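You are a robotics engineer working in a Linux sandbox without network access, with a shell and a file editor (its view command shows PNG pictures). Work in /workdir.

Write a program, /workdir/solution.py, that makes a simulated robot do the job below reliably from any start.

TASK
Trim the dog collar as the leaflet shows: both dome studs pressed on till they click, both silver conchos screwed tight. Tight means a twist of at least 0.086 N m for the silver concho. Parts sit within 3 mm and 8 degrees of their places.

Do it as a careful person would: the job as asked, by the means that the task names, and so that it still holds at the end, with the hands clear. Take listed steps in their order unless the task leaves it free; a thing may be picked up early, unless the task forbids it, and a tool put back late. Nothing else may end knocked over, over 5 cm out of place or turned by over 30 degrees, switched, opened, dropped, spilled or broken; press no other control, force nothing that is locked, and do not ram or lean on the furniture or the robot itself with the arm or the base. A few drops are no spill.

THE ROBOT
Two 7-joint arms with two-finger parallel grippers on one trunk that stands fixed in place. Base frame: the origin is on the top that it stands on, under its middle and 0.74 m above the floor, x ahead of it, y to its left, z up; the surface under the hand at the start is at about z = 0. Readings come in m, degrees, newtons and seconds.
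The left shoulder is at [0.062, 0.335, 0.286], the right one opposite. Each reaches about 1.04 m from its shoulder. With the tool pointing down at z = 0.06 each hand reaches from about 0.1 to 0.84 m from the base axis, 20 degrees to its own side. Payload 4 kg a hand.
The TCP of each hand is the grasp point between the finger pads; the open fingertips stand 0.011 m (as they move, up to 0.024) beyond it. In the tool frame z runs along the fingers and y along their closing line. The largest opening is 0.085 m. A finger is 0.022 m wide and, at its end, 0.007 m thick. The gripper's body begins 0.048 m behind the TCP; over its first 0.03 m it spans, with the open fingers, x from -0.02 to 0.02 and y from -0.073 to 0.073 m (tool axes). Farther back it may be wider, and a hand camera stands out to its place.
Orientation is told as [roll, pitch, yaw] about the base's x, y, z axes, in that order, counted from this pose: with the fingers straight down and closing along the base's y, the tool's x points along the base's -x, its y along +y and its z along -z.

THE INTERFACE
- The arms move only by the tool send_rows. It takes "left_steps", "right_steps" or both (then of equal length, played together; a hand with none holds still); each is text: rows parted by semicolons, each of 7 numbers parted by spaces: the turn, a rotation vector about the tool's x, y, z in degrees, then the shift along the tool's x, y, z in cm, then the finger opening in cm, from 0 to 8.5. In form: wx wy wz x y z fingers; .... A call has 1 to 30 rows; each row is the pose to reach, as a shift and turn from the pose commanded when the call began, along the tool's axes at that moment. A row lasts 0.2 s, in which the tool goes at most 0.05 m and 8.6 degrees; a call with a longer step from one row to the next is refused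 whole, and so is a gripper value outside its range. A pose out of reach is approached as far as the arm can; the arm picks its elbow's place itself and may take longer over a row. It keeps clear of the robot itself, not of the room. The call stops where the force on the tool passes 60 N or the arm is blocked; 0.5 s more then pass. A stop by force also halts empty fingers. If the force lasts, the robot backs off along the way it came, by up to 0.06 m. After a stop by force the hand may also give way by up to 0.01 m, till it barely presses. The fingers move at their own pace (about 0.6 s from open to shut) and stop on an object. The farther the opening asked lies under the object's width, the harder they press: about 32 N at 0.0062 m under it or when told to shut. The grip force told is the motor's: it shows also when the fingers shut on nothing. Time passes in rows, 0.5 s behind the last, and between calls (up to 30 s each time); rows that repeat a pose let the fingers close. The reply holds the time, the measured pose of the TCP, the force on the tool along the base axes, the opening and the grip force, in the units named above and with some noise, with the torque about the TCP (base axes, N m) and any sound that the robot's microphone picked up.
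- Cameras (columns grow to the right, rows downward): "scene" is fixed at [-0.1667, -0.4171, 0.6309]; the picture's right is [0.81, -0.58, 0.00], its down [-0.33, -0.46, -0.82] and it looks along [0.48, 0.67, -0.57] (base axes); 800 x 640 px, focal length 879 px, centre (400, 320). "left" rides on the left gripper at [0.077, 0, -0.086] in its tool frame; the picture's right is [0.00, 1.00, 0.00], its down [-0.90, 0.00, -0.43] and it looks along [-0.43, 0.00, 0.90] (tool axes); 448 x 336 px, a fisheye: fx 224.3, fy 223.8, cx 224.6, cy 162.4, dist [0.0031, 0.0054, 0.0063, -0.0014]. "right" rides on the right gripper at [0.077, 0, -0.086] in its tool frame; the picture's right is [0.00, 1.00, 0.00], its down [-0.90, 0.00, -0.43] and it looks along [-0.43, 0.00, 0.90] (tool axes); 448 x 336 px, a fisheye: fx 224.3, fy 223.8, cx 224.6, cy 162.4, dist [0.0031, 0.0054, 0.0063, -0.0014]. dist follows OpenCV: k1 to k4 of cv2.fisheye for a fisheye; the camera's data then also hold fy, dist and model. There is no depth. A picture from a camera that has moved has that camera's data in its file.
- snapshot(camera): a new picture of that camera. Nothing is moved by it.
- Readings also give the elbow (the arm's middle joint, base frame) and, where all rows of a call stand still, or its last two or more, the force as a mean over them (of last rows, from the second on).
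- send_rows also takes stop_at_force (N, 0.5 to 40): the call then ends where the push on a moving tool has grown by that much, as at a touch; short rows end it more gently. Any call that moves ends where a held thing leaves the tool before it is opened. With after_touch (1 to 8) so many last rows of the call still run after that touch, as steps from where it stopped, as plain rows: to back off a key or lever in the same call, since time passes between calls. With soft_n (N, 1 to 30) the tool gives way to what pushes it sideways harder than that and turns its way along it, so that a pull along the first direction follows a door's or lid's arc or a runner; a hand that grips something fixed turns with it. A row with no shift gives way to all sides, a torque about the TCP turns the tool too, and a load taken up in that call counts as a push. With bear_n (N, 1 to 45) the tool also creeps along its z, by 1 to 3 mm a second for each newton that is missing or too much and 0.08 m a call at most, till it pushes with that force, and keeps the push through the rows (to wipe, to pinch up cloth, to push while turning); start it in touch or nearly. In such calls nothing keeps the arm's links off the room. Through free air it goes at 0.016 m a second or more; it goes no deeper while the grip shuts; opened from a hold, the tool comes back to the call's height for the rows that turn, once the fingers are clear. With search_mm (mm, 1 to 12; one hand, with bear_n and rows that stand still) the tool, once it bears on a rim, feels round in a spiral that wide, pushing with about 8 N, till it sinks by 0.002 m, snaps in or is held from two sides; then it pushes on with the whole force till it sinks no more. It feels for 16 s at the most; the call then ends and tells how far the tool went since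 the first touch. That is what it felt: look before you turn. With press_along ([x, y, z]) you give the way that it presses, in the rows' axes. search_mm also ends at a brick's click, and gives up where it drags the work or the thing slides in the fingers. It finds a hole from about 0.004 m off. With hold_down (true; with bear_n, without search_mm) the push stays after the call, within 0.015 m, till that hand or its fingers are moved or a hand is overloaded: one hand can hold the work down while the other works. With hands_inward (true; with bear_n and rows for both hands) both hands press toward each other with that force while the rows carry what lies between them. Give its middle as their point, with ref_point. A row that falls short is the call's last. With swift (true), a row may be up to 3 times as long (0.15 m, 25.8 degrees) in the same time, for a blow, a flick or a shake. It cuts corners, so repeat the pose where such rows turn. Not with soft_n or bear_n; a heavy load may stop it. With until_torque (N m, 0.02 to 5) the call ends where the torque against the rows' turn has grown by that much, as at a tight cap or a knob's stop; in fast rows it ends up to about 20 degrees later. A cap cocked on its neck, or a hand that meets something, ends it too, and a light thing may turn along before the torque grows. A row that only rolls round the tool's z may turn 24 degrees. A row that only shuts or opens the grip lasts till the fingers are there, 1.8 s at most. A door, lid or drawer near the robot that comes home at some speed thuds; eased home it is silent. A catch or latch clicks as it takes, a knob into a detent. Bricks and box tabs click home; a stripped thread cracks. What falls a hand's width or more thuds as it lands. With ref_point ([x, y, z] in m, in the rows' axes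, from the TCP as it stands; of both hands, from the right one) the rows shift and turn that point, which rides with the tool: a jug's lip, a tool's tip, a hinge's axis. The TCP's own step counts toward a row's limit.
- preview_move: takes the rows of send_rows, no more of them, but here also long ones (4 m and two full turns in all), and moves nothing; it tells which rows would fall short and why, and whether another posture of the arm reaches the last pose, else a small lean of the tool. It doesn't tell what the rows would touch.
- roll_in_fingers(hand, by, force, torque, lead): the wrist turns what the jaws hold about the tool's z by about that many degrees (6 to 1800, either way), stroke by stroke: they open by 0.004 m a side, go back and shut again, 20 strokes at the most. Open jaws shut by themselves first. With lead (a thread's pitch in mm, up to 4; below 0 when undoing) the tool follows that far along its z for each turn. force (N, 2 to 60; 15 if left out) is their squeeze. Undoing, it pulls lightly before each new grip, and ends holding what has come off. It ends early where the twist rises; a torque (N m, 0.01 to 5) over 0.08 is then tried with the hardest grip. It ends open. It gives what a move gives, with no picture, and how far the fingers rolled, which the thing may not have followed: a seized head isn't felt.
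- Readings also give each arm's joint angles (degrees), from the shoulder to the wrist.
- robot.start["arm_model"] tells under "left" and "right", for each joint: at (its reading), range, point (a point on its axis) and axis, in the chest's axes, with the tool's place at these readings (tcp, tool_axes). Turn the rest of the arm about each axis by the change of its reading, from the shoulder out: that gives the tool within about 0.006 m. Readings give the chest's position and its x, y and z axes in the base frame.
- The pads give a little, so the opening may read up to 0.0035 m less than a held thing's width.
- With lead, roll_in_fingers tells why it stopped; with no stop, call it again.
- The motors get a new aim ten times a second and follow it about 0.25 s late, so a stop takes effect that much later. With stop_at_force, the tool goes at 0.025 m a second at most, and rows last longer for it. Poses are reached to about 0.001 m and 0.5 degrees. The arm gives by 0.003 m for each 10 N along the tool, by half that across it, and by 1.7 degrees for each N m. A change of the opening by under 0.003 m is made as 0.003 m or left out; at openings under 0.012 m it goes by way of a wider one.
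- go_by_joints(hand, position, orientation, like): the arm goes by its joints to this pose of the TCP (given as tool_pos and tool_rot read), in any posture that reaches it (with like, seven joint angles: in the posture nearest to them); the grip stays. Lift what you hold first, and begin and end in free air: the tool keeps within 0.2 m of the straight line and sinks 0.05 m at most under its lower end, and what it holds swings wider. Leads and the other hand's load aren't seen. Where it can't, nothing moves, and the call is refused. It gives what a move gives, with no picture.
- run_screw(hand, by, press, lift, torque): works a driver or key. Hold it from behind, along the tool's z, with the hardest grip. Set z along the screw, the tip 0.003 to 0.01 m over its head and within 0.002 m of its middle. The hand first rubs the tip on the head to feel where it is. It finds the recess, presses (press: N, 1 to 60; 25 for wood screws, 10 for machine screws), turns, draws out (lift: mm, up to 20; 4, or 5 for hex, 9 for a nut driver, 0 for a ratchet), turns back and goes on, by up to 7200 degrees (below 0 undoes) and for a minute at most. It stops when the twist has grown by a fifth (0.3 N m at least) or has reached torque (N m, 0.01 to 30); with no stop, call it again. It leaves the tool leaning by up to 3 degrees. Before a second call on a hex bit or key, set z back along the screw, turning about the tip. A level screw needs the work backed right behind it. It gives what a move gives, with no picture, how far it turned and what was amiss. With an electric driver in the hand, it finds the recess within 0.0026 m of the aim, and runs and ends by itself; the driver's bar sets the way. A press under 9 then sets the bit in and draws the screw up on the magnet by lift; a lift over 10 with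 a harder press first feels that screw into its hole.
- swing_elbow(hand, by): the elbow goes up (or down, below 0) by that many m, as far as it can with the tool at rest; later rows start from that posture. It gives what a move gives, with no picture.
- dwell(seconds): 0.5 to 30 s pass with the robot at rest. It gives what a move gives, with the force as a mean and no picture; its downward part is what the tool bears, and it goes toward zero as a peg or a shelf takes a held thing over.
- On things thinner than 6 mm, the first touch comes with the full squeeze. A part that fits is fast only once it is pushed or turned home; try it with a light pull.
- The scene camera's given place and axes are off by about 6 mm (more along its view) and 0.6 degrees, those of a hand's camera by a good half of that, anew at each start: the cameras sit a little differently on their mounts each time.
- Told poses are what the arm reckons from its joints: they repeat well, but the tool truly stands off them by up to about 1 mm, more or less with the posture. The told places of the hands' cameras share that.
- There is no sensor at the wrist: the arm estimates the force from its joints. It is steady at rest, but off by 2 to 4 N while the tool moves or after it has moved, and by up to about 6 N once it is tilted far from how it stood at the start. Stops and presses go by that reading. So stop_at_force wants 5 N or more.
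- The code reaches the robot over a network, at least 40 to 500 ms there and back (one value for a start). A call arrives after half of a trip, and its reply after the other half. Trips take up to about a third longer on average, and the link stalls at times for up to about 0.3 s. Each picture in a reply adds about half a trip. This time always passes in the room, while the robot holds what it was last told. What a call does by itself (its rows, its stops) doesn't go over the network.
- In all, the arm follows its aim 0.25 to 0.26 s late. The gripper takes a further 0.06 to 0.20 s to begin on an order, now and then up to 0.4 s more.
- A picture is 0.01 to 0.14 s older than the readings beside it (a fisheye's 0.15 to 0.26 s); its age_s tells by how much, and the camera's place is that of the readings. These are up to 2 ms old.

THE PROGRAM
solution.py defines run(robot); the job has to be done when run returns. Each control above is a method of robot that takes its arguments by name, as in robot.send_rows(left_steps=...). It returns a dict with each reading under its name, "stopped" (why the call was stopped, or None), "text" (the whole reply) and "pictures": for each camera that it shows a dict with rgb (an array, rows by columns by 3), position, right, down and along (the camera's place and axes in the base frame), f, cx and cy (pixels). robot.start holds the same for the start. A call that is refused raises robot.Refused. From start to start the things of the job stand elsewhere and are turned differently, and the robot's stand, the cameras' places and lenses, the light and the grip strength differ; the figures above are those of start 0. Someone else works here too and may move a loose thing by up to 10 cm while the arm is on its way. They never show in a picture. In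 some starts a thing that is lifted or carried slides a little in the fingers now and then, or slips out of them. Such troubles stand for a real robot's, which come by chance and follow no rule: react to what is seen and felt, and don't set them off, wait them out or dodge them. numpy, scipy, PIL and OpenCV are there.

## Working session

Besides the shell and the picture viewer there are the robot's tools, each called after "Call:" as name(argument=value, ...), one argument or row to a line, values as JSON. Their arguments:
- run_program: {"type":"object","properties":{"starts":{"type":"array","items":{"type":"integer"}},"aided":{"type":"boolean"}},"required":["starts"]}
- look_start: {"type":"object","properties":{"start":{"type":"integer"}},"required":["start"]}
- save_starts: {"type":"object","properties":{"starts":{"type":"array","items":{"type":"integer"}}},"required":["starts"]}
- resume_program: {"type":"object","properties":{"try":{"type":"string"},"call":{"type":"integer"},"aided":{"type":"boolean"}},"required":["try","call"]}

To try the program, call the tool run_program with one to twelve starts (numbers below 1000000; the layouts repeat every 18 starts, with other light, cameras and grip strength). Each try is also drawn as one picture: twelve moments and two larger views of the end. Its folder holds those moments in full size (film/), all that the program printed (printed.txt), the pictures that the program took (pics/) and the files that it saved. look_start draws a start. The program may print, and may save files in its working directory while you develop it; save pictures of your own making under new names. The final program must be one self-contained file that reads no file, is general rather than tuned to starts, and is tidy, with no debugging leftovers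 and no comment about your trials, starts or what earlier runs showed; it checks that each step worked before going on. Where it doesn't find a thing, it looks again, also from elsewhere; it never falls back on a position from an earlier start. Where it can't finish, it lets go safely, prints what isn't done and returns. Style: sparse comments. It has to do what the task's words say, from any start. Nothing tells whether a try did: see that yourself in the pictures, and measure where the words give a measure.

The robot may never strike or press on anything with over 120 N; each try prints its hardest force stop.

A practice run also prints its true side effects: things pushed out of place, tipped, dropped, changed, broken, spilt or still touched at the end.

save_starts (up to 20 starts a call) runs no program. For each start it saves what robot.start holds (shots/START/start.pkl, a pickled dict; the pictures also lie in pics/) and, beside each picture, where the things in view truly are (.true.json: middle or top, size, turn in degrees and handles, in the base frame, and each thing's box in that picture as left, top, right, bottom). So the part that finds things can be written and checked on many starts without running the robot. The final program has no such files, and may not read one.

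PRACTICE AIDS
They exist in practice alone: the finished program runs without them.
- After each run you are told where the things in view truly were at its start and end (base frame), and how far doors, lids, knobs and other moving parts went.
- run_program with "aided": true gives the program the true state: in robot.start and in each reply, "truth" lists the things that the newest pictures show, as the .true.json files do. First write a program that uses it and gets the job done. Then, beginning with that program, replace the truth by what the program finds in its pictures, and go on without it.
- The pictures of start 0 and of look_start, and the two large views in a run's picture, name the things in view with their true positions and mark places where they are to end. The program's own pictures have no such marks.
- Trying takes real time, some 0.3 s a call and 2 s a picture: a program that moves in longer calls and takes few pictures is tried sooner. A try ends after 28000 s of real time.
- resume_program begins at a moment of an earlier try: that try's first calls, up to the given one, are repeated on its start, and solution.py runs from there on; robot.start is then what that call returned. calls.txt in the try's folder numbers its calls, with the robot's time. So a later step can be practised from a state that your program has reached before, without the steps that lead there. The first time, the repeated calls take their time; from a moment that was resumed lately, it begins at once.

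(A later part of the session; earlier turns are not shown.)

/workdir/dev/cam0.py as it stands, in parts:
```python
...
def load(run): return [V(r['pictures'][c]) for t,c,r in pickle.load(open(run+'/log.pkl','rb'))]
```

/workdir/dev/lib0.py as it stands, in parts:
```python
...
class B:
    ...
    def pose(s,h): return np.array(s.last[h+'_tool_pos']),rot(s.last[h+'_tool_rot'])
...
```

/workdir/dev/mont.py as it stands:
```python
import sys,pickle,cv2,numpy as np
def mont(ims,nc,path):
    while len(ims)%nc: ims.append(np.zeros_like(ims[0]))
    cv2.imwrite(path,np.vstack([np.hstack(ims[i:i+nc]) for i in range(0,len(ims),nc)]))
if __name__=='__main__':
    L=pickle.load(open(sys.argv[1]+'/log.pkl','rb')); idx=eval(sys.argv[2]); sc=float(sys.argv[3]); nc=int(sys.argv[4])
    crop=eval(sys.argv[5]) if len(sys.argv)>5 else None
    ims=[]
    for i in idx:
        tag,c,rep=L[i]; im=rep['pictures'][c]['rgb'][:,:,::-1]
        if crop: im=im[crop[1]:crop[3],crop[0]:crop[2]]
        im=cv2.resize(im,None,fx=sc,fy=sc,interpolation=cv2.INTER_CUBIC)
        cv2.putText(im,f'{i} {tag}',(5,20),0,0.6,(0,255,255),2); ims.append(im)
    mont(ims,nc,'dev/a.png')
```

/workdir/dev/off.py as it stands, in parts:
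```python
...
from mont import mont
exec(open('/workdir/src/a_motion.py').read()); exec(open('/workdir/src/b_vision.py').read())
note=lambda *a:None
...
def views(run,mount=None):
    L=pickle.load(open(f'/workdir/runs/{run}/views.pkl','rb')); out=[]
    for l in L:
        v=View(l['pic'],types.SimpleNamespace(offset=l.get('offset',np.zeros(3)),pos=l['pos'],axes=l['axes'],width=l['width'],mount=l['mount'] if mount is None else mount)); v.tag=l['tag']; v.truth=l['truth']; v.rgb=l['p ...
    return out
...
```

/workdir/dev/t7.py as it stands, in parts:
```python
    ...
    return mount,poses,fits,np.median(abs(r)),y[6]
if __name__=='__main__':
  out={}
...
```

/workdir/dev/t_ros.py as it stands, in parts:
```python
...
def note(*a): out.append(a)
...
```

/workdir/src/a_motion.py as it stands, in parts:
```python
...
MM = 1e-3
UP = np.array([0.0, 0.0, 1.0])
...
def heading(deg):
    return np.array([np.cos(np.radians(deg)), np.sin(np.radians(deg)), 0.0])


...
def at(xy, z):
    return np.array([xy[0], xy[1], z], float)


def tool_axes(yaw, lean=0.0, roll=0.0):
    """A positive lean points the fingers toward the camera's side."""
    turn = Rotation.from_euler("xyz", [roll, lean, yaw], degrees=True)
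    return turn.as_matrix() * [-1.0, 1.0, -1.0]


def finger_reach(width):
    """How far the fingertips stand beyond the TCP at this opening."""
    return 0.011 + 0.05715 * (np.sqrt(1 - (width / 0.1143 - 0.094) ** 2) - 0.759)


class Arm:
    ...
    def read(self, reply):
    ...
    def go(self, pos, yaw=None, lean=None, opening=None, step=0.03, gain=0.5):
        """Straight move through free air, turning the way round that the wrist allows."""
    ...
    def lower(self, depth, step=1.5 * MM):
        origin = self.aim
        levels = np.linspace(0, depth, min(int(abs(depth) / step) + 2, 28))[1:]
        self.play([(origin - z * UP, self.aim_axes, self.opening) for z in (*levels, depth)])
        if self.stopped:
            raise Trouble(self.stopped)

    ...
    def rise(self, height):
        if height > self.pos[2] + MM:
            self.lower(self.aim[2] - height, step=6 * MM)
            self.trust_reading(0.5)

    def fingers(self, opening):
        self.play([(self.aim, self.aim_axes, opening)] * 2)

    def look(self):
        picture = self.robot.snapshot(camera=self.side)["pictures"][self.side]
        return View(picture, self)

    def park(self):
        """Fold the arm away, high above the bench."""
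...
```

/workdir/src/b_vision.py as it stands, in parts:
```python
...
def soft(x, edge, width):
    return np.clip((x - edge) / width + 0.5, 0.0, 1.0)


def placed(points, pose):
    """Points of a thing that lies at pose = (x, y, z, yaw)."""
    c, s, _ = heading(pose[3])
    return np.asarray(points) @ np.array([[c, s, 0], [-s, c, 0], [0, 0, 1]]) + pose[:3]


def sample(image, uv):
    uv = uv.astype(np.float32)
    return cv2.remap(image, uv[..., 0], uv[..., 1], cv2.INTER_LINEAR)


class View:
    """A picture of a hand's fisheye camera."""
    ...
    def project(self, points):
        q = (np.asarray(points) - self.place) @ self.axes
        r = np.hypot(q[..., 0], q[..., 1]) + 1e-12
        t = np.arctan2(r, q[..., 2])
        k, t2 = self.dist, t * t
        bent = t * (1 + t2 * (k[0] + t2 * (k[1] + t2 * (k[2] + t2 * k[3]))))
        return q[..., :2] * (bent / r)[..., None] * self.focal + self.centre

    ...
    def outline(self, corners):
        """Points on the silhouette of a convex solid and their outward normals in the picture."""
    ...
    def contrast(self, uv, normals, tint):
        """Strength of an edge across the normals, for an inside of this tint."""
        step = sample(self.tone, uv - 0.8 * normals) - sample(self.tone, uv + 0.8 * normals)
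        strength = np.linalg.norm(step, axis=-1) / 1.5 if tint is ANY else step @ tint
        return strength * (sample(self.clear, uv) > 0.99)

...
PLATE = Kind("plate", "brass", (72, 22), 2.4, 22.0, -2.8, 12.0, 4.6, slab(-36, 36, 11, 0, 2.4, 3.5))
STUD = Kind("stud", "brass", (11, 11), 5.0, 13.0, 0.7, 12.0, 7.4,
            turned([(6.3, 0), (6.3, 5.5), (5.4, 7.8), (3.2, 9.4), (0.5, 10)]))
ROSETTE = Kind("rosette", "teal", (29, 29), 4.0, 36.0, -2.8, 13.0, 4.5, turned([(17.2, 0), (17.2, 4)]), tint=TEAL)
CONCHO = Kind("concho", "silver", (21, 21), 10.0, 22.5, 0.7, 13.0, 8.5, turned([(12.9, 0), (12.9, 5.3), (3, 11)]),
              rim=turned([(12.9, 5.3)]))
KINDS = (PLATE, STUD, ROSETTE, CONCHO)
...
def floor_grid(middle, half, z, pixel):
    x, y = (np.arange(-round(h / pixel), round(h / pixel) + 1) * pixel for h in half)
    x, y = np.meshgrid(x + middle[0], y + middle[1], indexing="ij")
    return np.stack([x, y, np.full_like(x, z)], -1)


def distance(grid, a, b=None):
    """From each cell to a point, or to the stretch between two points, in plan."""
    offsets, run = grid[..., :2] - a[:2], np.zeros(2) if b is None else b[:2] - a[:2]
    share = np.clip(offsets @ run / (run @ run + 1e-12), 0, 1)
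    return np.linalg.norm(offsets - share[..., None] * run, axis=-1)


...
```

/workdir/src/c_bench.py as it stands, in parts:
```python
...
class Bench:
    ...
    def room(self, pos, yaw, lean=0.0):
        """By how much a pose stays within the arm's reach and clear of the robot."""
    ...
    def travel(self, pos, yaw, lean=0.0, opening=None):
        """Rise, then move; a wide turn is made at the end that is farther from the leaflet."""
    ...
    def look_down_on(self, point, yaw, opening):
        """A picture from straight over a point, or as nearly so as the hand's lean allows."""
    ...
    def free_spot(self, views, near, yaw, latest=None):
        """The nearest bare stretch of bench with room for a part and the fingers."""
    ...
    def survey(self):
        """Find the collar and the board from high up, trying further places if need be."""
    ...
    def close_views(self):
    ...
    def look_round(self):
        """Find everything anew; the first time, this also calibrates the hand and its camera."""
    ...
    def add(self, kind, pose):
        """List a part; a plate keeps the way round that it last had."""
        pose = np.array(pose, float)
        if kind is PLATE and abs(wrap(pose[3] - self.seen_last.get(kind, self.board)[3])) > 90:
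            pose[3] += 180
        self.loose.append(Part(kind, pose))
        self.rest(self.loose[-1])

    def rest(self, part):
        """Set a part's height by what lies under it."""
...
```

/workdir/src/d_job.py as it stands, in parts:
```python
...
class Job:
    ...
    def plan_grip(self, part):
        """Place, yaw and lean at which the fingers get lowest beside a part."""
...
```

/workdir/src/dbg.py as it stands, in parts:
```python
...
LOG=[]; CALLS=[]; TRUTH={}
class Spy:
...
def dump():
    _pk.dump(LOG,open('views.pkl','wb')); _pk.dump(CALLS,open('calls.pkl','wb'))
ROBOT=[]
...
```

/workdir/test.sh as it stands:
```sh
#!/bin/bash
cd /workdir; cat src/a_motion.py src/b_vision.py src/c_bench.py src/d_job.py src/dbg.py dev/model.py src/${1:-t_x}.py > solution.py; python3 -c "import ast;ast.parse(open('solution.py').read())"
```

View /workdir/dev/a.png

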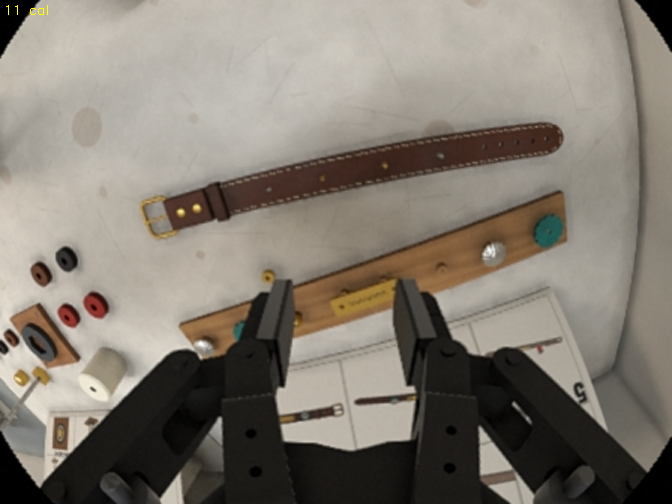

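```bash
cd /workdir && cat > src/t_drop.py <<'E'

def run(robot):
    robot = Spy(robot); ROBOT.append(robot)
    job = Job(robot); arm, bench = job.arm, job.bench
    job.idle.park()
    bench.look_round()
    rng = np.random.default_rng(int(bench.collar[0] * 1e6))
    parts = list(bench.loose); S = []; rounds = []
    def update(part, near):
        for k in range(3):
            try: bench.look_down_on(at(near, 0.0) + rng.normal(0, .04 * k, 3) * [1, 1, 0], -90., .06)
            except Trouble: continue
            ts = [t for t in robot.truth if t['name'].endswith(part.kind.name)
                  and all(o is part or o.kind is not part.kind or distance(o.pose, np.array(t['centre'])) > .004 for o in parts)]
            if ts:
                t = min(ts, key=lambda t: distance(np.array(t['centre']), near))
                part.pose = np.r_[t['centre'][:2], t['centre'][2] - part.kind.height * MM / 2, t['yaw']]; part.t = t
                return True
        return False
    def drop(part):
        kind = part.kind
        bench.loose = parts; bench.rest(part)
        place, yaw, lean = job.plan_grip(part)
        bench.travel(at(place, .06), yaw, lean, (kind.width + 13) * MM); arm.go(place + 3 * MM * UP); arm.lower(arm.pos[2] - place[2] + (2 * MM if kind in (PLATE, ROSETTE) else 0))
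        arm.fingers(0.0)
        near = part.pose[:3]
        if arm.width > 5 * MM:
            arm.rise(.075)
            where = rng.choice(5)
            s = rng.uniform(-.13, .13)
            side = np.sign((bench.collar - bench.board)[:3] @ heading(bench.board[3] + 90))
            if where <= 1: near = placed([s, side * rng.uniform(.015, .042), 0], bench.board)
            elif where == 2: near = placed([s, rng.uniform(-.03, .03), 0], bench.collar)
            else: near = bench.free_spot(bench.views, placed([s, side * .07, 0], bench.board), -90.)
            yaw = rng.uniform(-130, -50)
            lean = 0. if kind in (PLATE, ROSETTE) else rng.choice([0, 0, 30, 50, 60])
            tip = at(near, .028 + .011 * np.sin(np.radians(lean)))
            pos = tip - finger_reach(arm.width) * tool_axes(yaw, lean)[:, 2]
            arm.go(at(pos, .075), yaw, 0.); arm.go(pos, yaw, lean)
            arm.fingers(arm.width + .012)
        else:
            arm.rise(arm.pos[2] + .003); arm.fingers(.04)
        arm.rise(.09); arm.go(arm.aim, lean=0.)
        update(part, near)
    try:
        for r in range(4):
            for part in parts:
                for _ in range(1 if part.kind in (PLATE, ROSETTE) else 1 + (r + 1) % 2):
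                    try: drop(part)
                    except Trouble as e:
                        note('T', e)
                        for _ in range(2):
                            try: arm.rise(.09); arm.fingers(.05); arm.go(arm.aim, lean=0.)
                            except Trouble: pass
                        update(part, part.pose[:3])
            a = len(LOG)
            try: bench.survey(); 
            except Trouble: pass
            bench.close_views()
            truth = {t['name']: t for v in LOG[a:] for t in v['truth']}
            b = len(LOG); items = []
            for part in parts:
                if not update(part, part.pose[:3]): continue
                c = len(LOG); p = part.pose[:3] + rng.normal(0, .002, 3)
                try:
                    bench.look_down_on(p, -90., .06)
                    for yaw in (-200., -110., -20., 70.):
                        pos = at(p - .038 * heading(yaw), .055)
                        if bench.room(pos, yaw) > 0 and pos[0] - .1 * heading(yaw)[0] < bench.back_edge:
                            arm.go(pos, yaw, 0.); arm.look()
                except Trouble as e: note('T', e)
                arm.rise(.09)
                items.append((part.kind.name, part.t, list(range(c, len(LOG)))))
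            rounds.append(dict(views=list(range(a, b)), items=items, collar=bench.collar, board=bench.board, truth=truth, back_edge=bench.back_edge))
            print(' '.join(f"{n[:2]}{t['tilt']}" for n, t, _ in items))
    finally:
        _pk.dump(rounds, open('rounds.pkl', 'wb'))
        dump()
E
./test.sh t_drop
```

```text
(no output)
```

Call:
run_program(
  starts=[104,107,113],
  aided=true,
)

```text
start 104: the program crashed; ended at 1372 s after 824 calls; force stops 0; side effects: maul core tipped; maul core was pushed out of place; picture: runs/032_start104/film.png
truly, at the start (base frame, m): dog collar middle [0.291, 0.026, 0.006], turned -82.0 degrees; brass plate middle [0.409, 0.089, 0.018], turned -87.0 degrees; leather rosette middle [0.399, 0.283, 0.019], turned -87.0 degrees; leather rosette middle [0.416, -0.044, 0.019], turned -87.0 degrees; silver concho middle [0.402, 0.218, 0.022], turned 93.0 degrees; dome stud middle [0.405, 0.165, 0.022], turned 93.0 degrees; silver concho middle [0.42, -0.106, 0.022], turned 93.0 degrees; dome stud middle [0.413, 0.012, 0.022], turned 93.0 degrees; collar leaflet middle [0.582, 0.144, 0.133], turned -95.0 degrees; peg board middle [0.409, 0.091, 0.01], turned -87.0 degrees; maul head middle [0.42, -0.295, 0.031], turned -90.0 degrees; leather ring middle [0.33, -0.24, 0.006], turned -90.0 degrees; leather ring middle [0.26, -0.24, 0.006], turned -90.0 degrees; leather ring middle [0.33, -0.31, 0.006], turned -90.0 degrees; leather ring middle [0.26, -0.31, 0.006], turned -90.0 degrees
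truly, at the end (base frame, m): 
ro19 st0 pl0 st180 ro14 co0 co27

ro0 st0 pl0 st0 ro180 co90 co0
Traceback (most recent call last):
  File "solution.py", line 1304, in run
    bench.close_views()
    ~~~~~~~~~~~~~~~~~^^
  File "solution.py", line 741, in close_views
    self.arm.go(pos, yaw, 0.0, 0.06)
    ~~~~~~~~~~~^^^^^^^^^^^^^^^^^^^^^
  File "solution.py", line 120, in go
    raise Trouble(f"the {self.side} arm fell short ({self.stopped or 'out of reach'})")
<run_path>.Trouble: the right arm fell short (out of reach)

start 107: the program ran to its end; ended at 1314 s after 935 calls; force stops 1, the hardest at 60 N; side effects: none; picture: runs/032_start107/film.png
truly, at the start (base frame, m): dog collar middle [0.247, 0.101, 0.006], turned -106.0 degrees; brass plate middle [0.383, 0.031, 0.018], turned -92.0 degrees; leather rosette middle [0.39, 0.226, 0.019], turned -92.0 degrees; leather rosette middle [0.378, -0.102, 0.019], turned -92.0 degrees; silver concho middle [0.387, 0.161, 0.022], turned 88.0 degrees; dome stud middle [0.386, 0.108, 0.022], turned 88.0 degrees; silver concho middle [0.376, -0.164, 0.022], turned 88.0 degrees; dome stud middle [0.38, -0.046, 0.022], turned 88.0 degrees; collar leaflet middle [0.578, 0.029, 0.133], turned -86.0 degrees; peg board middle [0.383, 0.034, 0.01], turned -92.0 degrees; maul head middle [0.42, -0.295, 0.031], turned -90.0 degrees; leather ring middle [0.33, -0.24, 0.006], turned -90.0 degrees; leather ring middle [0.26, -0.24, 0.006], turned -90.0 degrees; leather ring middle [0.33, -0.31, 0.006], turned -90.0 degrees; leather ring middle [0.26, -0.31, 0.006], turned -90.0 degrees; maul leaflet middle [0.619, -0.45, 0.133], turned -90.0 degrees
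truly, at the end (base frame, m): 
ro9 co180 st180 pl0 st90 ro0 co0
ro0 co180 st180 pl0 st90 ro0 co0

start 113: the program ran to its end; ended at 1710 s after 933 calls; force stops 0; side effects: maul core tipped; maul head was pushed out of place; maul core was pushed out of place; picture: runs/032_start113/film.png
truly, at the start (base frame, m): dog collar middle [0.255, 0.13, 0.006], turned -96.0 degrees; brass plate middle [0.371, 0.086, 0.018], turned -90.0 degrees; leather rosette middle [0.372, 0.281, 0.019], turned -90.0 degrees; leather rosette middle [0.371, -0.047, 0.019], turned -90.0 degrees; silver concho middle [0.372, 0.216, 0.022], turned 90.0 degrees; dome stud middle [0.371, 0.163, 0.022], turned 90.0 degrees; silver concho middle [0.371, -0.109, 0.022], turned 90.0 degrees; dome stud middle [0.371, 0.009, 0.022], turned 90.0 degrees; collar leaflet middle [0.558, 0.023, 0.133], turned -88.0 degrees; peg board middle [0.371, 0.088, 0.01], turned -90.0 degrees; leather ring middle [0.33, -0.24, 0.006], turned -90.0 degrees; leather ring middle [0.26, -0.24, 0.006], turned -90.0 degrees; maul head middle [0.42, -0.295, 0.031], turned -90.0 degrees; leather ring middle [0.33, -0.31, 0.006], turned -90.0 degrees; leather ring middle [0.26, -0.31, 0.006], turned -90.0 degrees
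truly, at the end (base frame, m): dog collar middle [0.274, 0.126, 0.006], turned -90.0 degrees; brass plate middle [0.301, 0.111, 0.001], turned -90.0 degrees; leather rosette middle [0.308, 0.043, 0.002], turned 164.0 degrees; leather rosette middle [0.195, 0.101, 0.002], turned -81.0 degrees; silver concho middle [0.309, 0.011, 0.005], turned 14.0 degrees; dome stud middle [0.321, 0.148, 0.005], turned -99.0 degrees; silver concho middle [0.355, 0.178, 0.014], turned 4.0 degrees; dome stud middle [0.38, -0.282, 0.007], turned 111.0 degrees; peg board middle [0.368, 0.105, 0.01], turned -94.0 degrees; collar leaflet middle [0.558, 0.023, 0.133], turned -88.0 degrees; maul head middle [0.342, -0.222, 0.031], turned -57.0 degrees; leather ring middle [0.26, -0.24, 0.006], turned -90.0 degrees
ro17 co0 st180 pl0 st180 ro0 co0
ro0 co0 st92 pl8 st180 ro0 co0
ro0 co0 st114 pl0 st90 ro0 co0
ro0 co0 st180 pl0 st90 ro0 co0
```

```bash
cd /workdir && python3 - <<'E'
import pickle,numpy as np,glob
for r in ('032_start104','032_start113','032_start107','028_start16','028_start2'):
    V=pickle.load(open(f'runs/{r}/views.pkl','rb'))
    seen={}
    for i,v in enumerate(V):
        for t in v['truth']:
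            if not any(k in t['name'] for k in ('dog','brass plate','rosette','concho','stud','peg board','ring')):
                key=(t['name'],tuple(np.round(t['centre'],2)),t['size'][2])
                if key not in seen: seen[key]=1; print(r[4:],i,v['n'],t['name'],t['centre'],t['size'],t['tilt'])
E
cat runs/032_start104/notes.txt | grep ' T ' | cut -c1-120 | head; grep ' T ' runs/032_start107/notes.txt | cut -c1-120 | head -5
```

```text
start104 0 4 collar leaflet [0.582, 0.144, 0.133] [0.42, 0.193, 0.265] 0
start104 0 4 maul head [0.42, -0.295, 0.031] [0.054, 0.054, 0.062] 0
start104 70 331 maul leaflet [0.619, -0.45, 0.133] [0.42, 0.193, 0.265] 0
start104 112 469 collar leaflet [0.609, 0.146, 0.133] [0.42, 0.193, 0.265] 0
start104 163 698 core rod [0.42, -0.53, 0.1] [0.042, 0.036, 0.199] 0
start113 0 4 collar leaflet [0.558, 0.023, 0.133] [0.42, 0.193, 0.265] 0
start113 0 4 maul head [0.42, -0.295, 0.031] [0.054, 0.054, 0.062] 0
start113 10 39 maul leaflet [0.619, -0.45, 0.133] [0.42, 0.193, 0.265] 0
start113 209 900 core rod [0.386, -0.637, 0.012] [0.042, 0.036, 0.199] 94
start113 211 904 maul head [0.408, -0.217, 0.031] [0.054, 0.054, 0.062] 0
start113 212 906 maul head [0.336, -0.224, 0.031] [0.054, 0.054, 0.062] 0
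start107 0 4 collar leaflet [0.578, 0.029, 0.133] [0.42, 0.193, 0.265] 0
start107 0 4 maul head [0.42, -0.295, 0.031] [0.054, 0.054, 0.062] 0
start107 11 52 maul leaflet [0.619, -0.45, 0.133] [0.42, 0.193, 0.265] 0
start107 12 66 core rod [0.42, -0.53, 0.1] [0.042, 0.036, 0.199] 0
start16 0 5 maul head [0.32, -0.095, 0.031] [0.054, 0.054, 0.062] 0
start16 0 5 collar leaflet [0.521, 0.204, 0.133] [0.42, 0.193, 0.265] 0
start16 0 5 core rod [0.32, -0.33, 0.1] [0.042, 0.036, 0.199] 0
start16 6 21 maul leaflet [0.519, -0.25, 0.133] [0.42, 0.193, 0.265] 0
start2 0 5 collar leaflet [0.462, 0.093, 0.133] [0.42, 0.193, 0.265] 0
start2 0 5 maul head [0.32, -0.295, 0.031] [0.054, 0.054, 0.062] 0
start2 21 99 maul leaflet [0.519, -0.45, 0.133] [0.42, 0.193, 0.265] 0
#98 v14 t169 T the right arm fell short (out of reach)
#297 v67 t517 T stopped in row 3 (right hand): the held thing left the tool; the commanded pose is now the measured one
#526 v116 t863 T the right arm fell short (out of reach)
#561 v119 t922 T stopped in row 2 (right hand): the held thing left the tool; the commanded pose is now the measured one
#585 v121 t955 T stopped in row 2 (right hand): the held thing left the tool; the commanded pose is now the measured one
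#731 v170 t1227 T stopped in row 2 (right hand): the held thing left the tool; the commanded pose is now the measured on
#330 v74 t515 T stopped in row 2 (right hand): the held thing left the tool; the commanded pose is now the measured one
#573 v138 t890 T stopped in row 2 (right hand): the held thing left the tool; the commanded pose is now the measured one
#590 v141 t910 T stopped in row 2 (right hand): the held thing left the tool; the commanded pose is now the measured one
#654 v153 t992 T stopped in row 2 (right hand): the held thing left the tool; the commanded pose is now the measured one
#766 v193 t1123 T stopped in row 3 (right hand): the held thing left the tool; the commanded pose is now the measured on
```

View /workdir/runs/032_start113/film/00.png

```text
The path /workdir/runs/032_start113/film/00.png does not exist. Please provide a valid path.
```

```bash
cd /workdir && cat dev/off.py; cat > dev/dropset.py <<'E'
import sys,pickle,types,numpy as np,cv2
sys.path.insert(0,'/workdir/dev')
def load_code():
    src=''.join(open(f'/workdir/src/{n}.py').read() for n in ('a_motion','b_vision','c_bench','d_job'))
    m=types.ModuleType('sol'); sys.modules['sol']=m; m.note=lambda *a:None; exec(src,m.__dict__); return m
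def view(S,r):
    arm=types.SimpleNamespace(offset=r['offset'],pos=r['pos'],axes=r['axes'],mount=r['mount'],width=r['width'])
    return S.View(r['pic'],arm)
def rounds(runs=('032_start104','032_start107','032_start113')):
    for run in runs:
        V=pickle.load(open(f'/workdir/runs/{run}/views.pkl','rb'))
        for k,R in enumerate(pickle.load(open(f'/workdir/runs/{run}/rounds.pkl','rb'))):
            yield run,k,R,V
if __name__=='__main__':
    from mont import mont
    S=load_code(); ims=[]; seen=set()
    for run,k,R,V in rounds():
        for name,t,idx in R['items']:
            key=(tuple(t['centre']),t['tilt'])
            if name in sys.argv[1].split(',') and key not in seen and t['tilt']>3:
                seen.add(key)
                for j in range(3):
                    if j>=len(idx): ims.append(np.zeros((168,168,3),np.uint8)); continue
                    v=view(S,V[idx[j]]); u=np.round(v.project(np.array(t['centre']))).astype(int)
                    im=cv2.getRectSubPix(V[idx[j]]['pic']['rgb'][:,:,::-1].copy(),(56,56),(float(u[0]),float(u[1])))
                    im=cv2.resize(im,None,fx=3,fy=3,interpolation=cv2.INTER_CUBIC)
                    if j==0: cv2.putText(im,f"{run[-3:]}.{k} {t['tilt']}",(3,12),0,0.45,(0,0,255),1)
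                    ims.append(im)
    mont(ims,9,'/workdir/dev/a.png')
E
python3 dev/dropset.py stud,concho
```

```text
import sys,pickle,types,time
sys.path.insert(0,'/workdir/dev')
from mont import mont
exec(open('/workdir/src/a_motion.py').read()); exec(open('/workdir/src/b_vision.py').read())
note=lambda *a:None
np.set_printoptions(precision=2,suppress=True,linewidth=170)
def views(run,mount=None):
    L=pickle.load(open(f'/workdir/runs/{run}/views.pkl','rb')); out=[]
    for l in L:
        v=View(l['pic'],types.SimpleNamespace(offset=l.get('offset',np.zeros(3)),pos=l['pos'],axes=l['axes'],width=l['width'],mount=l['mount'] if mount is None else mount)); v.tag=l['tag']; v.truth=l['truth']; v.rgb=l['pic']['rgb']; v.n=l['n']; out.append(v)
    return out
def draw(fit,sc=2):
    v=fit.view; im=cv2.resize(v.rgb[:,:,::-1],None,fx=sc,fy=sc,interpolation=cv2.INTER_CUBIC)
    m=cv2.resize(v.clear,None,fx=sc,fy=sc,interpolation=cv2.INTER_NEAREST); im[m<.5,0]=120
    for name,(c,s) in fit.solids.items():
        P,_=v.outline(placed(c,fit.pose))
        for p in v.project(P): cv2.circle(im,tuple(np.round((p+.5)*sc-.5).astype(int)),0,(0,0,255),-1)
    for l,n,uv,_ in fit.found:
        for p in uv: cv2.circle(im,tuple(np.round((p+.5)*sc-.5).astype(int)),0,(0,255,0),-1)
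    return im
def mm(p): return np.r_[np.array(p[:3])*1e3,p[3:]]
```

View /workdir/dev/a.png

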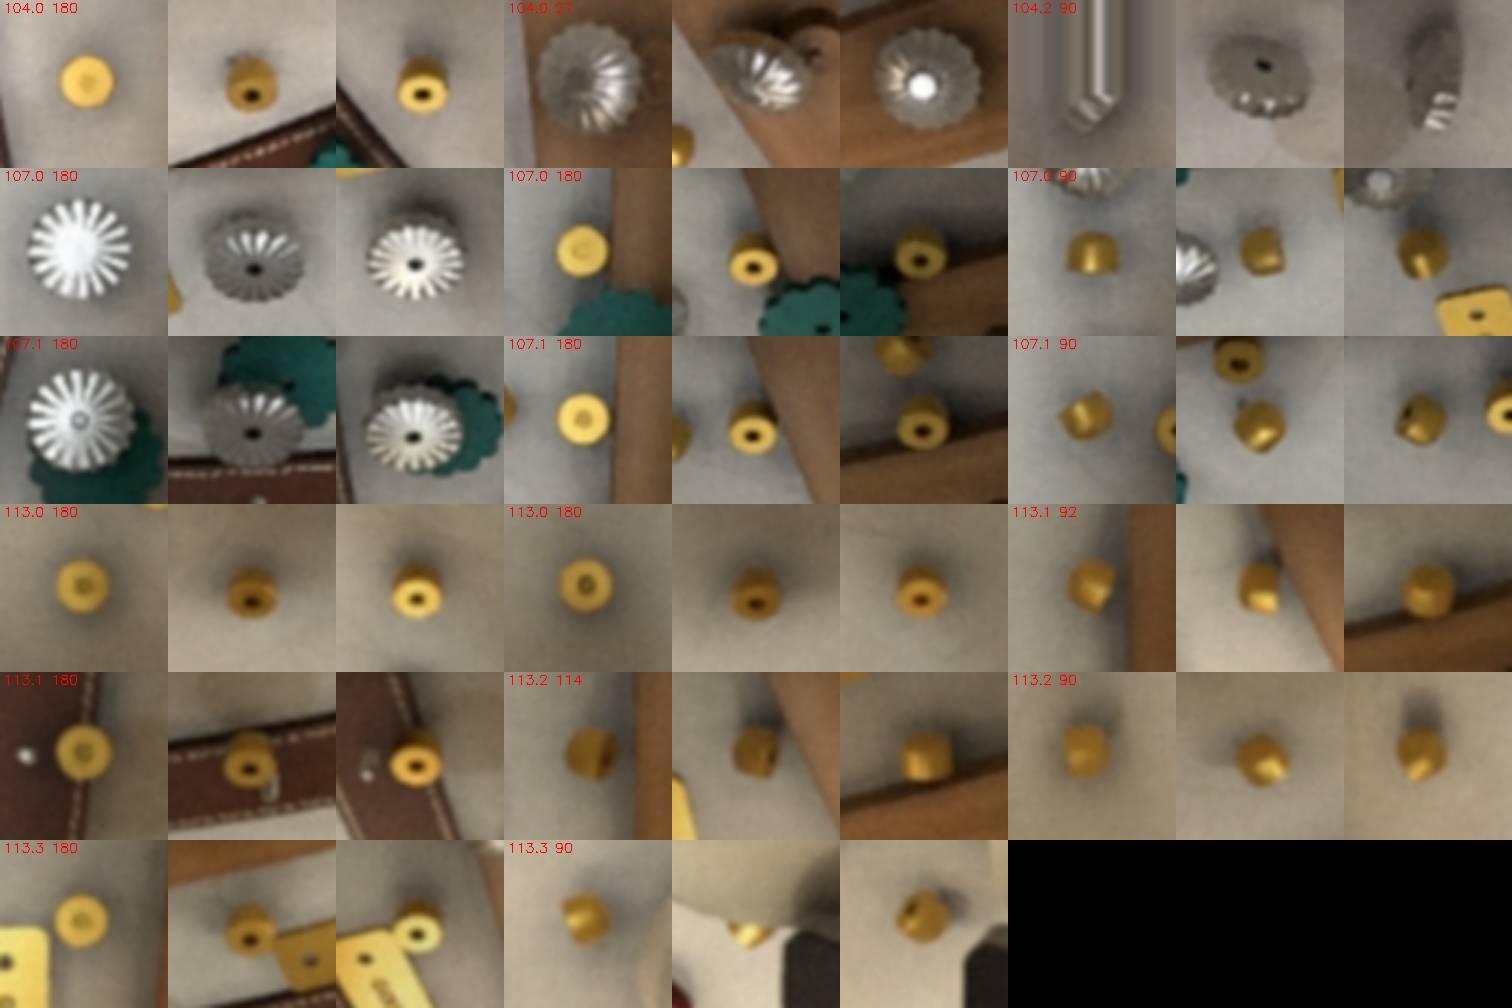

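```bash
cd /workdir && cat > dev/t_axis.py <<'E'
from dropset import *
import time
S=load_code(); globals().update({k:v for k,v in S.__dict__.items() if not k.startswith('__')})
np.set_printoptions(precision=1,suppress=True,linewidth=170)
exec(open('/workdir/dev/axis.py').read())
rng=np.random.default_rng(0); seen=set()
for run,k,R,V in rounds():
    for name,t,idx in R['items']:
        key=(tuple(t['centre']),t['tilt'])
        if key in seen or name not in sys.argv[1].split(',') or len(idx)<3: continue
        seen.add(key)
        kind={k.name:k for k in KINDS}[name]
        vs=[view(S,V[i]) for i in idx]
        g=np.r_[np.array(t['centre'][:2])+rng.uniform(-.005,.005,2),0,t['yaw']+rng.uniform(-1,1)]
        t0=time.process_time()
        sc,mid,tilt,way,info=find_lie(vs,kind,g)
        print(run[-3:],k,name,len(vs),'true',t['tilt'],'->',round(tilt),round(way),f'{sc:.2f}',(mid-t['centre'])*1e3,info,f'{time.process_time()-t0:.1f}s')
E
cat > dev/axis.py <<'E'
def tilted(tilt, way):
    return Rotation.from_rotvec(np.radians(tilt) * heading(way + 90)).as_matrix()

def lie_scores(views, kind, middle, yaw, tilt, way, shifts):
    turn = tilted(tilt, way)
    corners = placed(kind.solid - kind.height / 2 * MM * UP, [0, 0, 0, yaw]) @ turn.T + middle
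    foot, total = middle - kind.height / 2 * MM * turn[:, 2], 0.0
    for view in views:
        points, normals = view.outline(corners)
        moves = (view.project(middle + shifts) - view.project(middle))[:, None]
        strength = view.contrast(view.project(points) + moves, normals, kind.tint)
        total += np.sqrt(np.clip(strength, 0, 0.4)).mean(1)
        facing = turn[:, 2] @ (foot - view.place) / np.linalg.norm(foot - view.place)
        if kind in (STUD, CONCHO) and 0.35 < facing < 0.95:
            total += 0.5 * (np.minimum(sample(view.pit, view.project(foot) + moves)[:, 0], 0.4) - 0.15)
    return total / len(views) * (corners[:, 2].min() + shifts[:, 2] > -1.5 * MM)

def find_lie(views, kind, guess):
    for v in views:
        fine=cv2.GaussianBlur(v.tone.mean(-1),(0,0),0.8)
        ring=[np.roll(fine,np.round(4.5*heading(a)[:2]).astype(int),(0,1)) for a in range(0,360,30)]
        v.pit=cv2.dilate(np.sort(ring,axis=0)[3]-fine,np.ones((3,3),np.uint8))
    tilts = (25, 90, 115, 150) if kind in (STUD, CONCHO) else (10, 22)
    lies = [(0, 0)] + [(180, 0)] * (kind in (STUD, CONCHO)) + [(t, w) for t in tilts for w in range(0, 360, 30)]
    box = lambda half, step: np.stack(np.meshgrid(*(np.arange(-h, h + 0.01, step) for h in half)), -1).reshape(-1, 3) * MM
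    def best(middle, lies, shifts):
        found = []
        for lie in lies:
            scores = lie_scores(views, kind, middle, guess[3], *lie, shifts)
            found.append((scores.max(), middle + shifts[np.argmax(scores)], *lie))
        return sorted(found, key=lambda f: -f[0])
    rough = best(at(guess, 0.012), lies, box((8, 8, 11), 1.25))
    fine = []
    for _, middle, tilt, way in rough[:6]+[r for r in rough if r[2] in (0,180)]:
        near = [(tilt, way)] if tilt % 180 == 0 else [(tilt + a, way + b) for a in (-7, 0, 7) for b in (-15, -7, 0, 7, 15)]
        fine.append(best(middle, near, box((1.2, 1.2, 1.2), 0.4))[0])
    fine.sort(key=lambda f: -f[0])
    b=fine[0]
    ax=lambda f: tilted(f[2],f[3])[:,2]
    o=[f for f in fine if ax(f)@ax(b)<0.8]
    up=[f for f in fine if f[2]==0][0]
    return (*b, f"up {up[0]-b[0]:.3f} "+(f"alt {o[0][0]-b[0]:.3f} {o[0][2]} {o[0][3]}" if o else ''))
E
cd dev; python3 t_axis.py stud,concho
```

```text
104 0 stud 4 true 0 -> 0 0 0.55 [0.  0.5 0.1] up 0.000 alt -0.151 180 0 1.4s
104 0 stud 5 true 180 -> 180 0 0.60 [ 0.5  0.1 -0.7] up -0.104 alt -0.104 0 0 1.7s
104 0 concho 4 true 0 -> 0 0 0.39 [0.2 0.9 0.6] up 0.000 alt -0.136 180 0 2.2s
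104 0 concho 3 true 27 -> 25 195 0.45 [-0.3  1.   0.3] up -0.040 alt -0.030 32 285 1.7s
104 2 stud 5 true 0 -> 0 0 0.55 [0.2 0.3 0.6] up 0.000 alt -0.169 180 0 1.8s
104 2 stud 5 true 0 -> 18 195 0.56 [-0.4  0.6  0.3] up -0.001 alt -0.140 180 0 1.8s
104 2 concho 3 true 90 -> 90 143 0.33 [ 0.   1.2 -0.6] up -0.101 alt -0.083 18 90 1.9s
104 2 concho 3 true 0 -> 18 247 0.45 [-0.5 -0.   2. ] up -0.014 alt -0.004 180 0 1.6s
107 0 concho 5 true 180 -> 180 0 0.45 [-0.6  0.4  0.1] up -0.103 alt -0.103 0 0 2.7s
107 0 stud 4 true 180 -> 180 0 0.65 [-1.1 -0.3  0.6] up -0.095 alt -0.095 0 0 1.4s
107 0 stud 5 true 90 -> 97 90 0.55 [-0.7  0.5 -0.6] up -0.054 alt -0.053 18 180 1.8s
107 0 concho 4 true 0 -> 0 0 0.42 [-0.8 -0.2  0.1] up 0.000 alt -0.147 180 0 2.2s
107 1 concho 4 true 180 -> 180 0 0.61 [-0.6  0.  -0.5] up -0.092 alt -0.092 0 0 2.1s
107 1 stud 4 true 180 -> 157 37 0.65 [0.2 0.6 0.1] up -0.102 alt -0.001 157 263 1.3s
107 1 stud 5 true 90 -> 97 300 0.58 [-1.2 -0.5  0.4] up -0.071 alt -0.067 83 120 1.8s
107 1 concho 4 true 0 -> 0 0 0.47 [-0.3  0.9  1.1] up 0.000 alt -0.017 180 0 2.1s
113 0 concho 5 true 0 -> 0 0 0.37 [-0.5  0.3  1. ] up 0.000 alt -0.138 180 0 2.8s
113 0 stud 4 true 180 -> 157 255 0.57 [-1.  -0.5  0.1] up -0.102 alt -0.010 157 135 1.4s
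113 0 stud 3 true 180 -> 157 217 0.60 [-1.3  0.2 -0.3] up -0.117 alt -0.010 157 45 1.0s
113 0 concho 4 true 0 -> 18 263 0.43 [-1.3 -1.1  2. ] up -0.007 alt -0.057 180 0 2.2s
113 1 concho 4 true 0 -> 0 0 0.39 [-0.6  0.2  1. ] up 0.000 alt -0.090 180 0 2.2s
113 1 stud 3 true 92 -> 97 157 0.51 [-0.9  0.8  0.9] up -0.047 alt -0.033 83 345 1.0s
113 1 stud 4 true 180 -> 157 217 0.63 [-1.  -0.2 -0.3] up -0.104 alt -0.010 157 105 1.4s
113 1 concho 4 true 0 -> 18 323 0.42 [-0.6 -0.5  4.5] up -0.008 alt -0.052 180 0 2.1s
113 2 concho 4 true 0 -> 0 0 0.35 [-0.2  0.7  1.4] up 0.000 alt -0.072 180 0 2.2s
113 2 stud 3 true 114 -> 115 165 0.61 [-0.4  1.1 -0.2] up -0.083 alt -0.083 0 0 1.0s
113 2 stud 4 true 90 -> 90 7 0.52 [-0.6  0.8 -0.2] up -0.055 alt -0.048 83 120 1.4s
113 2 concho 3 true 0 -> 0 0 0.35 [0.3 1.  1. ] up 0.000 alt -0.077 180 0 1.6s
113 3 concho 5 true 0 -> 0 0 0.37 [-9.7  4.3  0.6] up 0.000 alt -0.003 157 345 2.7s
113 3 stud 4 true 180 -> 157 263 0.56 [-0.7 -0.2  0.1] up -0.100 alt -0.008 157 23 1.4s
113 3 stud 4 true 90 -> 90 23 0.53 [ 0.   0.9 -0.6] up -0.095 alt -0.088 32 255 1.3s
113 3 concho 3 true 0 -> 18 247 0.49 [-1.5 -0.7  1.1] up -0.023 alt -0.028 180 0 1.5s
```

```bash
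cd /workdir/dev && cat > t_ov.py <<'E'
from dropset import *
from mont import mont
S=load_code(); globals().update({k:v for k,v in S.__dict__.items() if not k.startswith('__')})
exec(open('/workdir/dev/axis.py').read())
want=eval(sys.argv[1]); ims=[]
for run,k,R,V in rounds():
    for j,(name,t,idx) in enumerate([i for i in R['items'] if i[0]==sys.argv[2]]):
        if (int(run[-3:]),k,j) not in want: continue
        kind={k.name:k for k in KINDS}[name]
        vs=[view(S,V[i]) for i in idx]
        sc,mid,tilt,way,info=find_lie(vs,kind,np.r_[t['centre'][:2],0,t['yaw']])
        if t['tilt'] in (0,180): tilt,mid=t['tilt'],np.array(t['centre'])
        C=(kind.solid-kind.height/2*MM*UP)@tilted(tilt,way).T+mid
        for q in range(5):
            if q>=len(vs): ims.append(np.zeros((280,280,3),np.uint8)); continue
            v=vs[q]; u=np.round(v.project(mid))
            im=cv2.getRectSubPix(V[idx[q]]['pic']['rgb'][:,:,::-1].copy(),(56,56),(float(u[0]),float(u[1])))
            im=cv2.resize(im,None,fx=5,fy=5,interpolation=cv2.INTER_CUBIC)
            for p in v.project(v.outline(C)[0]): cv2.circle(im,tuple(np.round((p-u+28)*5).astype(int)),1,(0,0,255),-1)
            cv2.putText(im,f"{run[-3:]}.{k} {t['tilt']} pit {sample(v.pit,v.project(mid+.0055*UP)[None,None])[0,0]:.2f}",(3,12),0,0.45,(0,0,255),1)
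            ims.append(im)
mont(ims,5,'/workdir/dev/a.png')
E
python3 t_ov.py "[(104,2,0),(104,2,1),(107,0,0),(113,3,0)]" concho
```

```text
(no output)
```

View /workdir/dev/a.png

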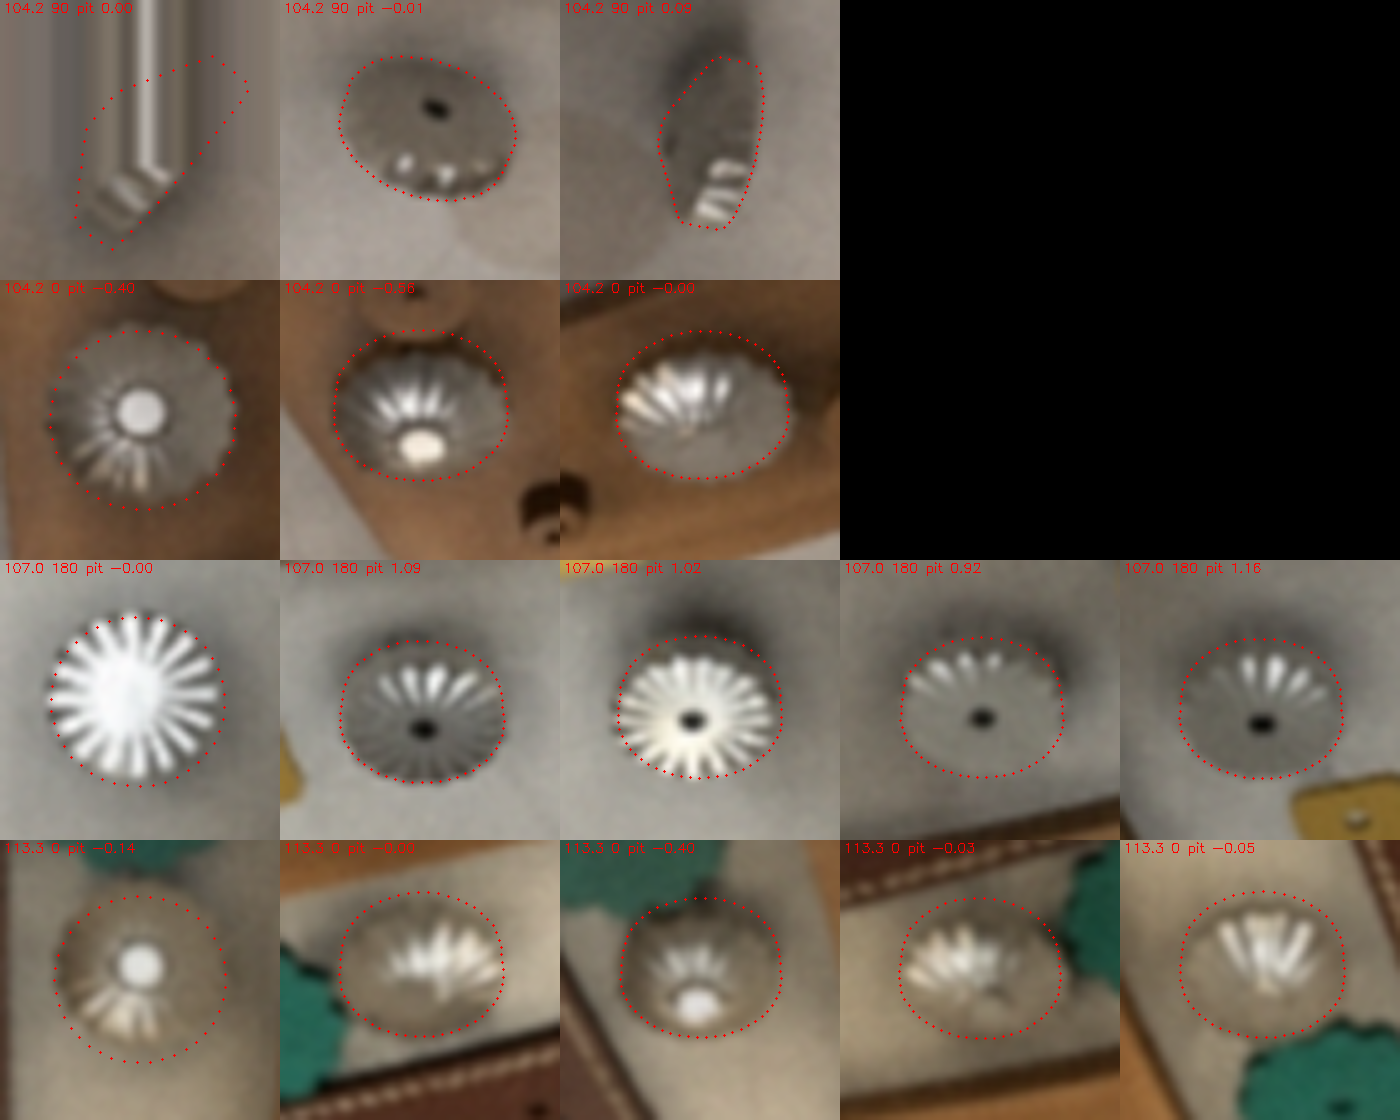

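```bash
cd /workdir/dev && cat > t_seek.py <<'E'
from dropset import *
from mont import mont
S=load_code(); globals().update({k:v for k,v in S.__dict__.items() if not k.startswith('__')})
np.set_printoptions(precision=2,suppress=True,linewidth=170)
def sparkle(v):
    fine=cv2.GaussianBlur(v.tone,(0,0),0.8)
    blue=fine[...,2]
    hat=cv2.morphologyEx(blue,cv2.MORPH_TOPHAT,np.ones((7,7),np.uint8))
    red,yellow=fine[...,0]-fine[...,1],fine[...,1]-fine[...,2]
    grey=soft(-np.hypot(red,yellow),-0.22,0.12)
    return (soft(hat,0.16,0.16)*grey*soft(fine.mean(-1),-0.15,0.3)*cv2.erode(v.clear,np.ones((7,7),np.uint8))).astype(np.float32)
def sets():
    for run,k,R,V in rounds():
        yield f'{run[-3:]}.{k}',[view(S,V[i]) for i in R['views']],[t for n,t,_ in R['items'] if n=='concho'],R['back_edge']
    V=pickle.load(open('/workdir/runs/028_start6/views.pkl','rb'))
    for a in (43,56):
        yield f'6.{a}',[view(S,V[i]) for i in range(a,a+10)],[t for t in V[a]['truth'] if 'concho' in t['name']],0.485
ims=[]
for tag,vs,T,be in sets():
    grid=floor_grid((0.3,0.1),(0.22,0.4),0.01,1.5*MM)
    tot=0;w=1e-6
    for v in vs:
        uv=v.project(grid); rays=grid-v.place
        wt=(sample(v.clear,uv)>.99)*(rays[...,2]**2/(rays**2).sum(-1))**2
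        tot=tot+wt*sample(sparkle(v),uv); w=w+wt
    m=(tot/w).astype(np.float32)
    sc=cv2.blur(m,(13,13))*(grid[...,0]<be)
    s=sc.copy(); out=[]
    for _ in range(5):
        c=np.unravel_index(np.argmax(s),s.shape); p=grid[c]
        d=[(distance(np.array(t['centre']),p),t['tilt']) for t in T]; d=min(d)
        out.append(f"{s[c]:.3f}"+(f"*{d[0]*1e3:.0f}/{d[1]}" if d[0]<.015 else f"({p[0]*1e3:.0f},{p[1]*1e3:.0f})"))
        s=s*(distance(grid,p)>.025)
    print(tag,len(vs),' '.join(out))
    ims.append(cv2.cvtColor(np.uint8(np.clip(m*600,0,255)),cv2.COLOR_GRAY2BGR))
mont(ims[:9],3,'/workdir/dev/a.png')
E
python3 t_seek.py
```

```text
104.0 10 0.284(333,-267) 0.174(456,-300) 0.141*7/27 0.129(256,-264) 0.116*6/0Traceback (most recent call last):
  File "/workdir/dev/t_seek.py", line 31, in <module>
    d=[(distance(np.array(t['centre']),p),t['tilt']) for t in T]; d=min(d)
                                                                    ~~~^^^
ValueError: min() iterable argument is empty
```

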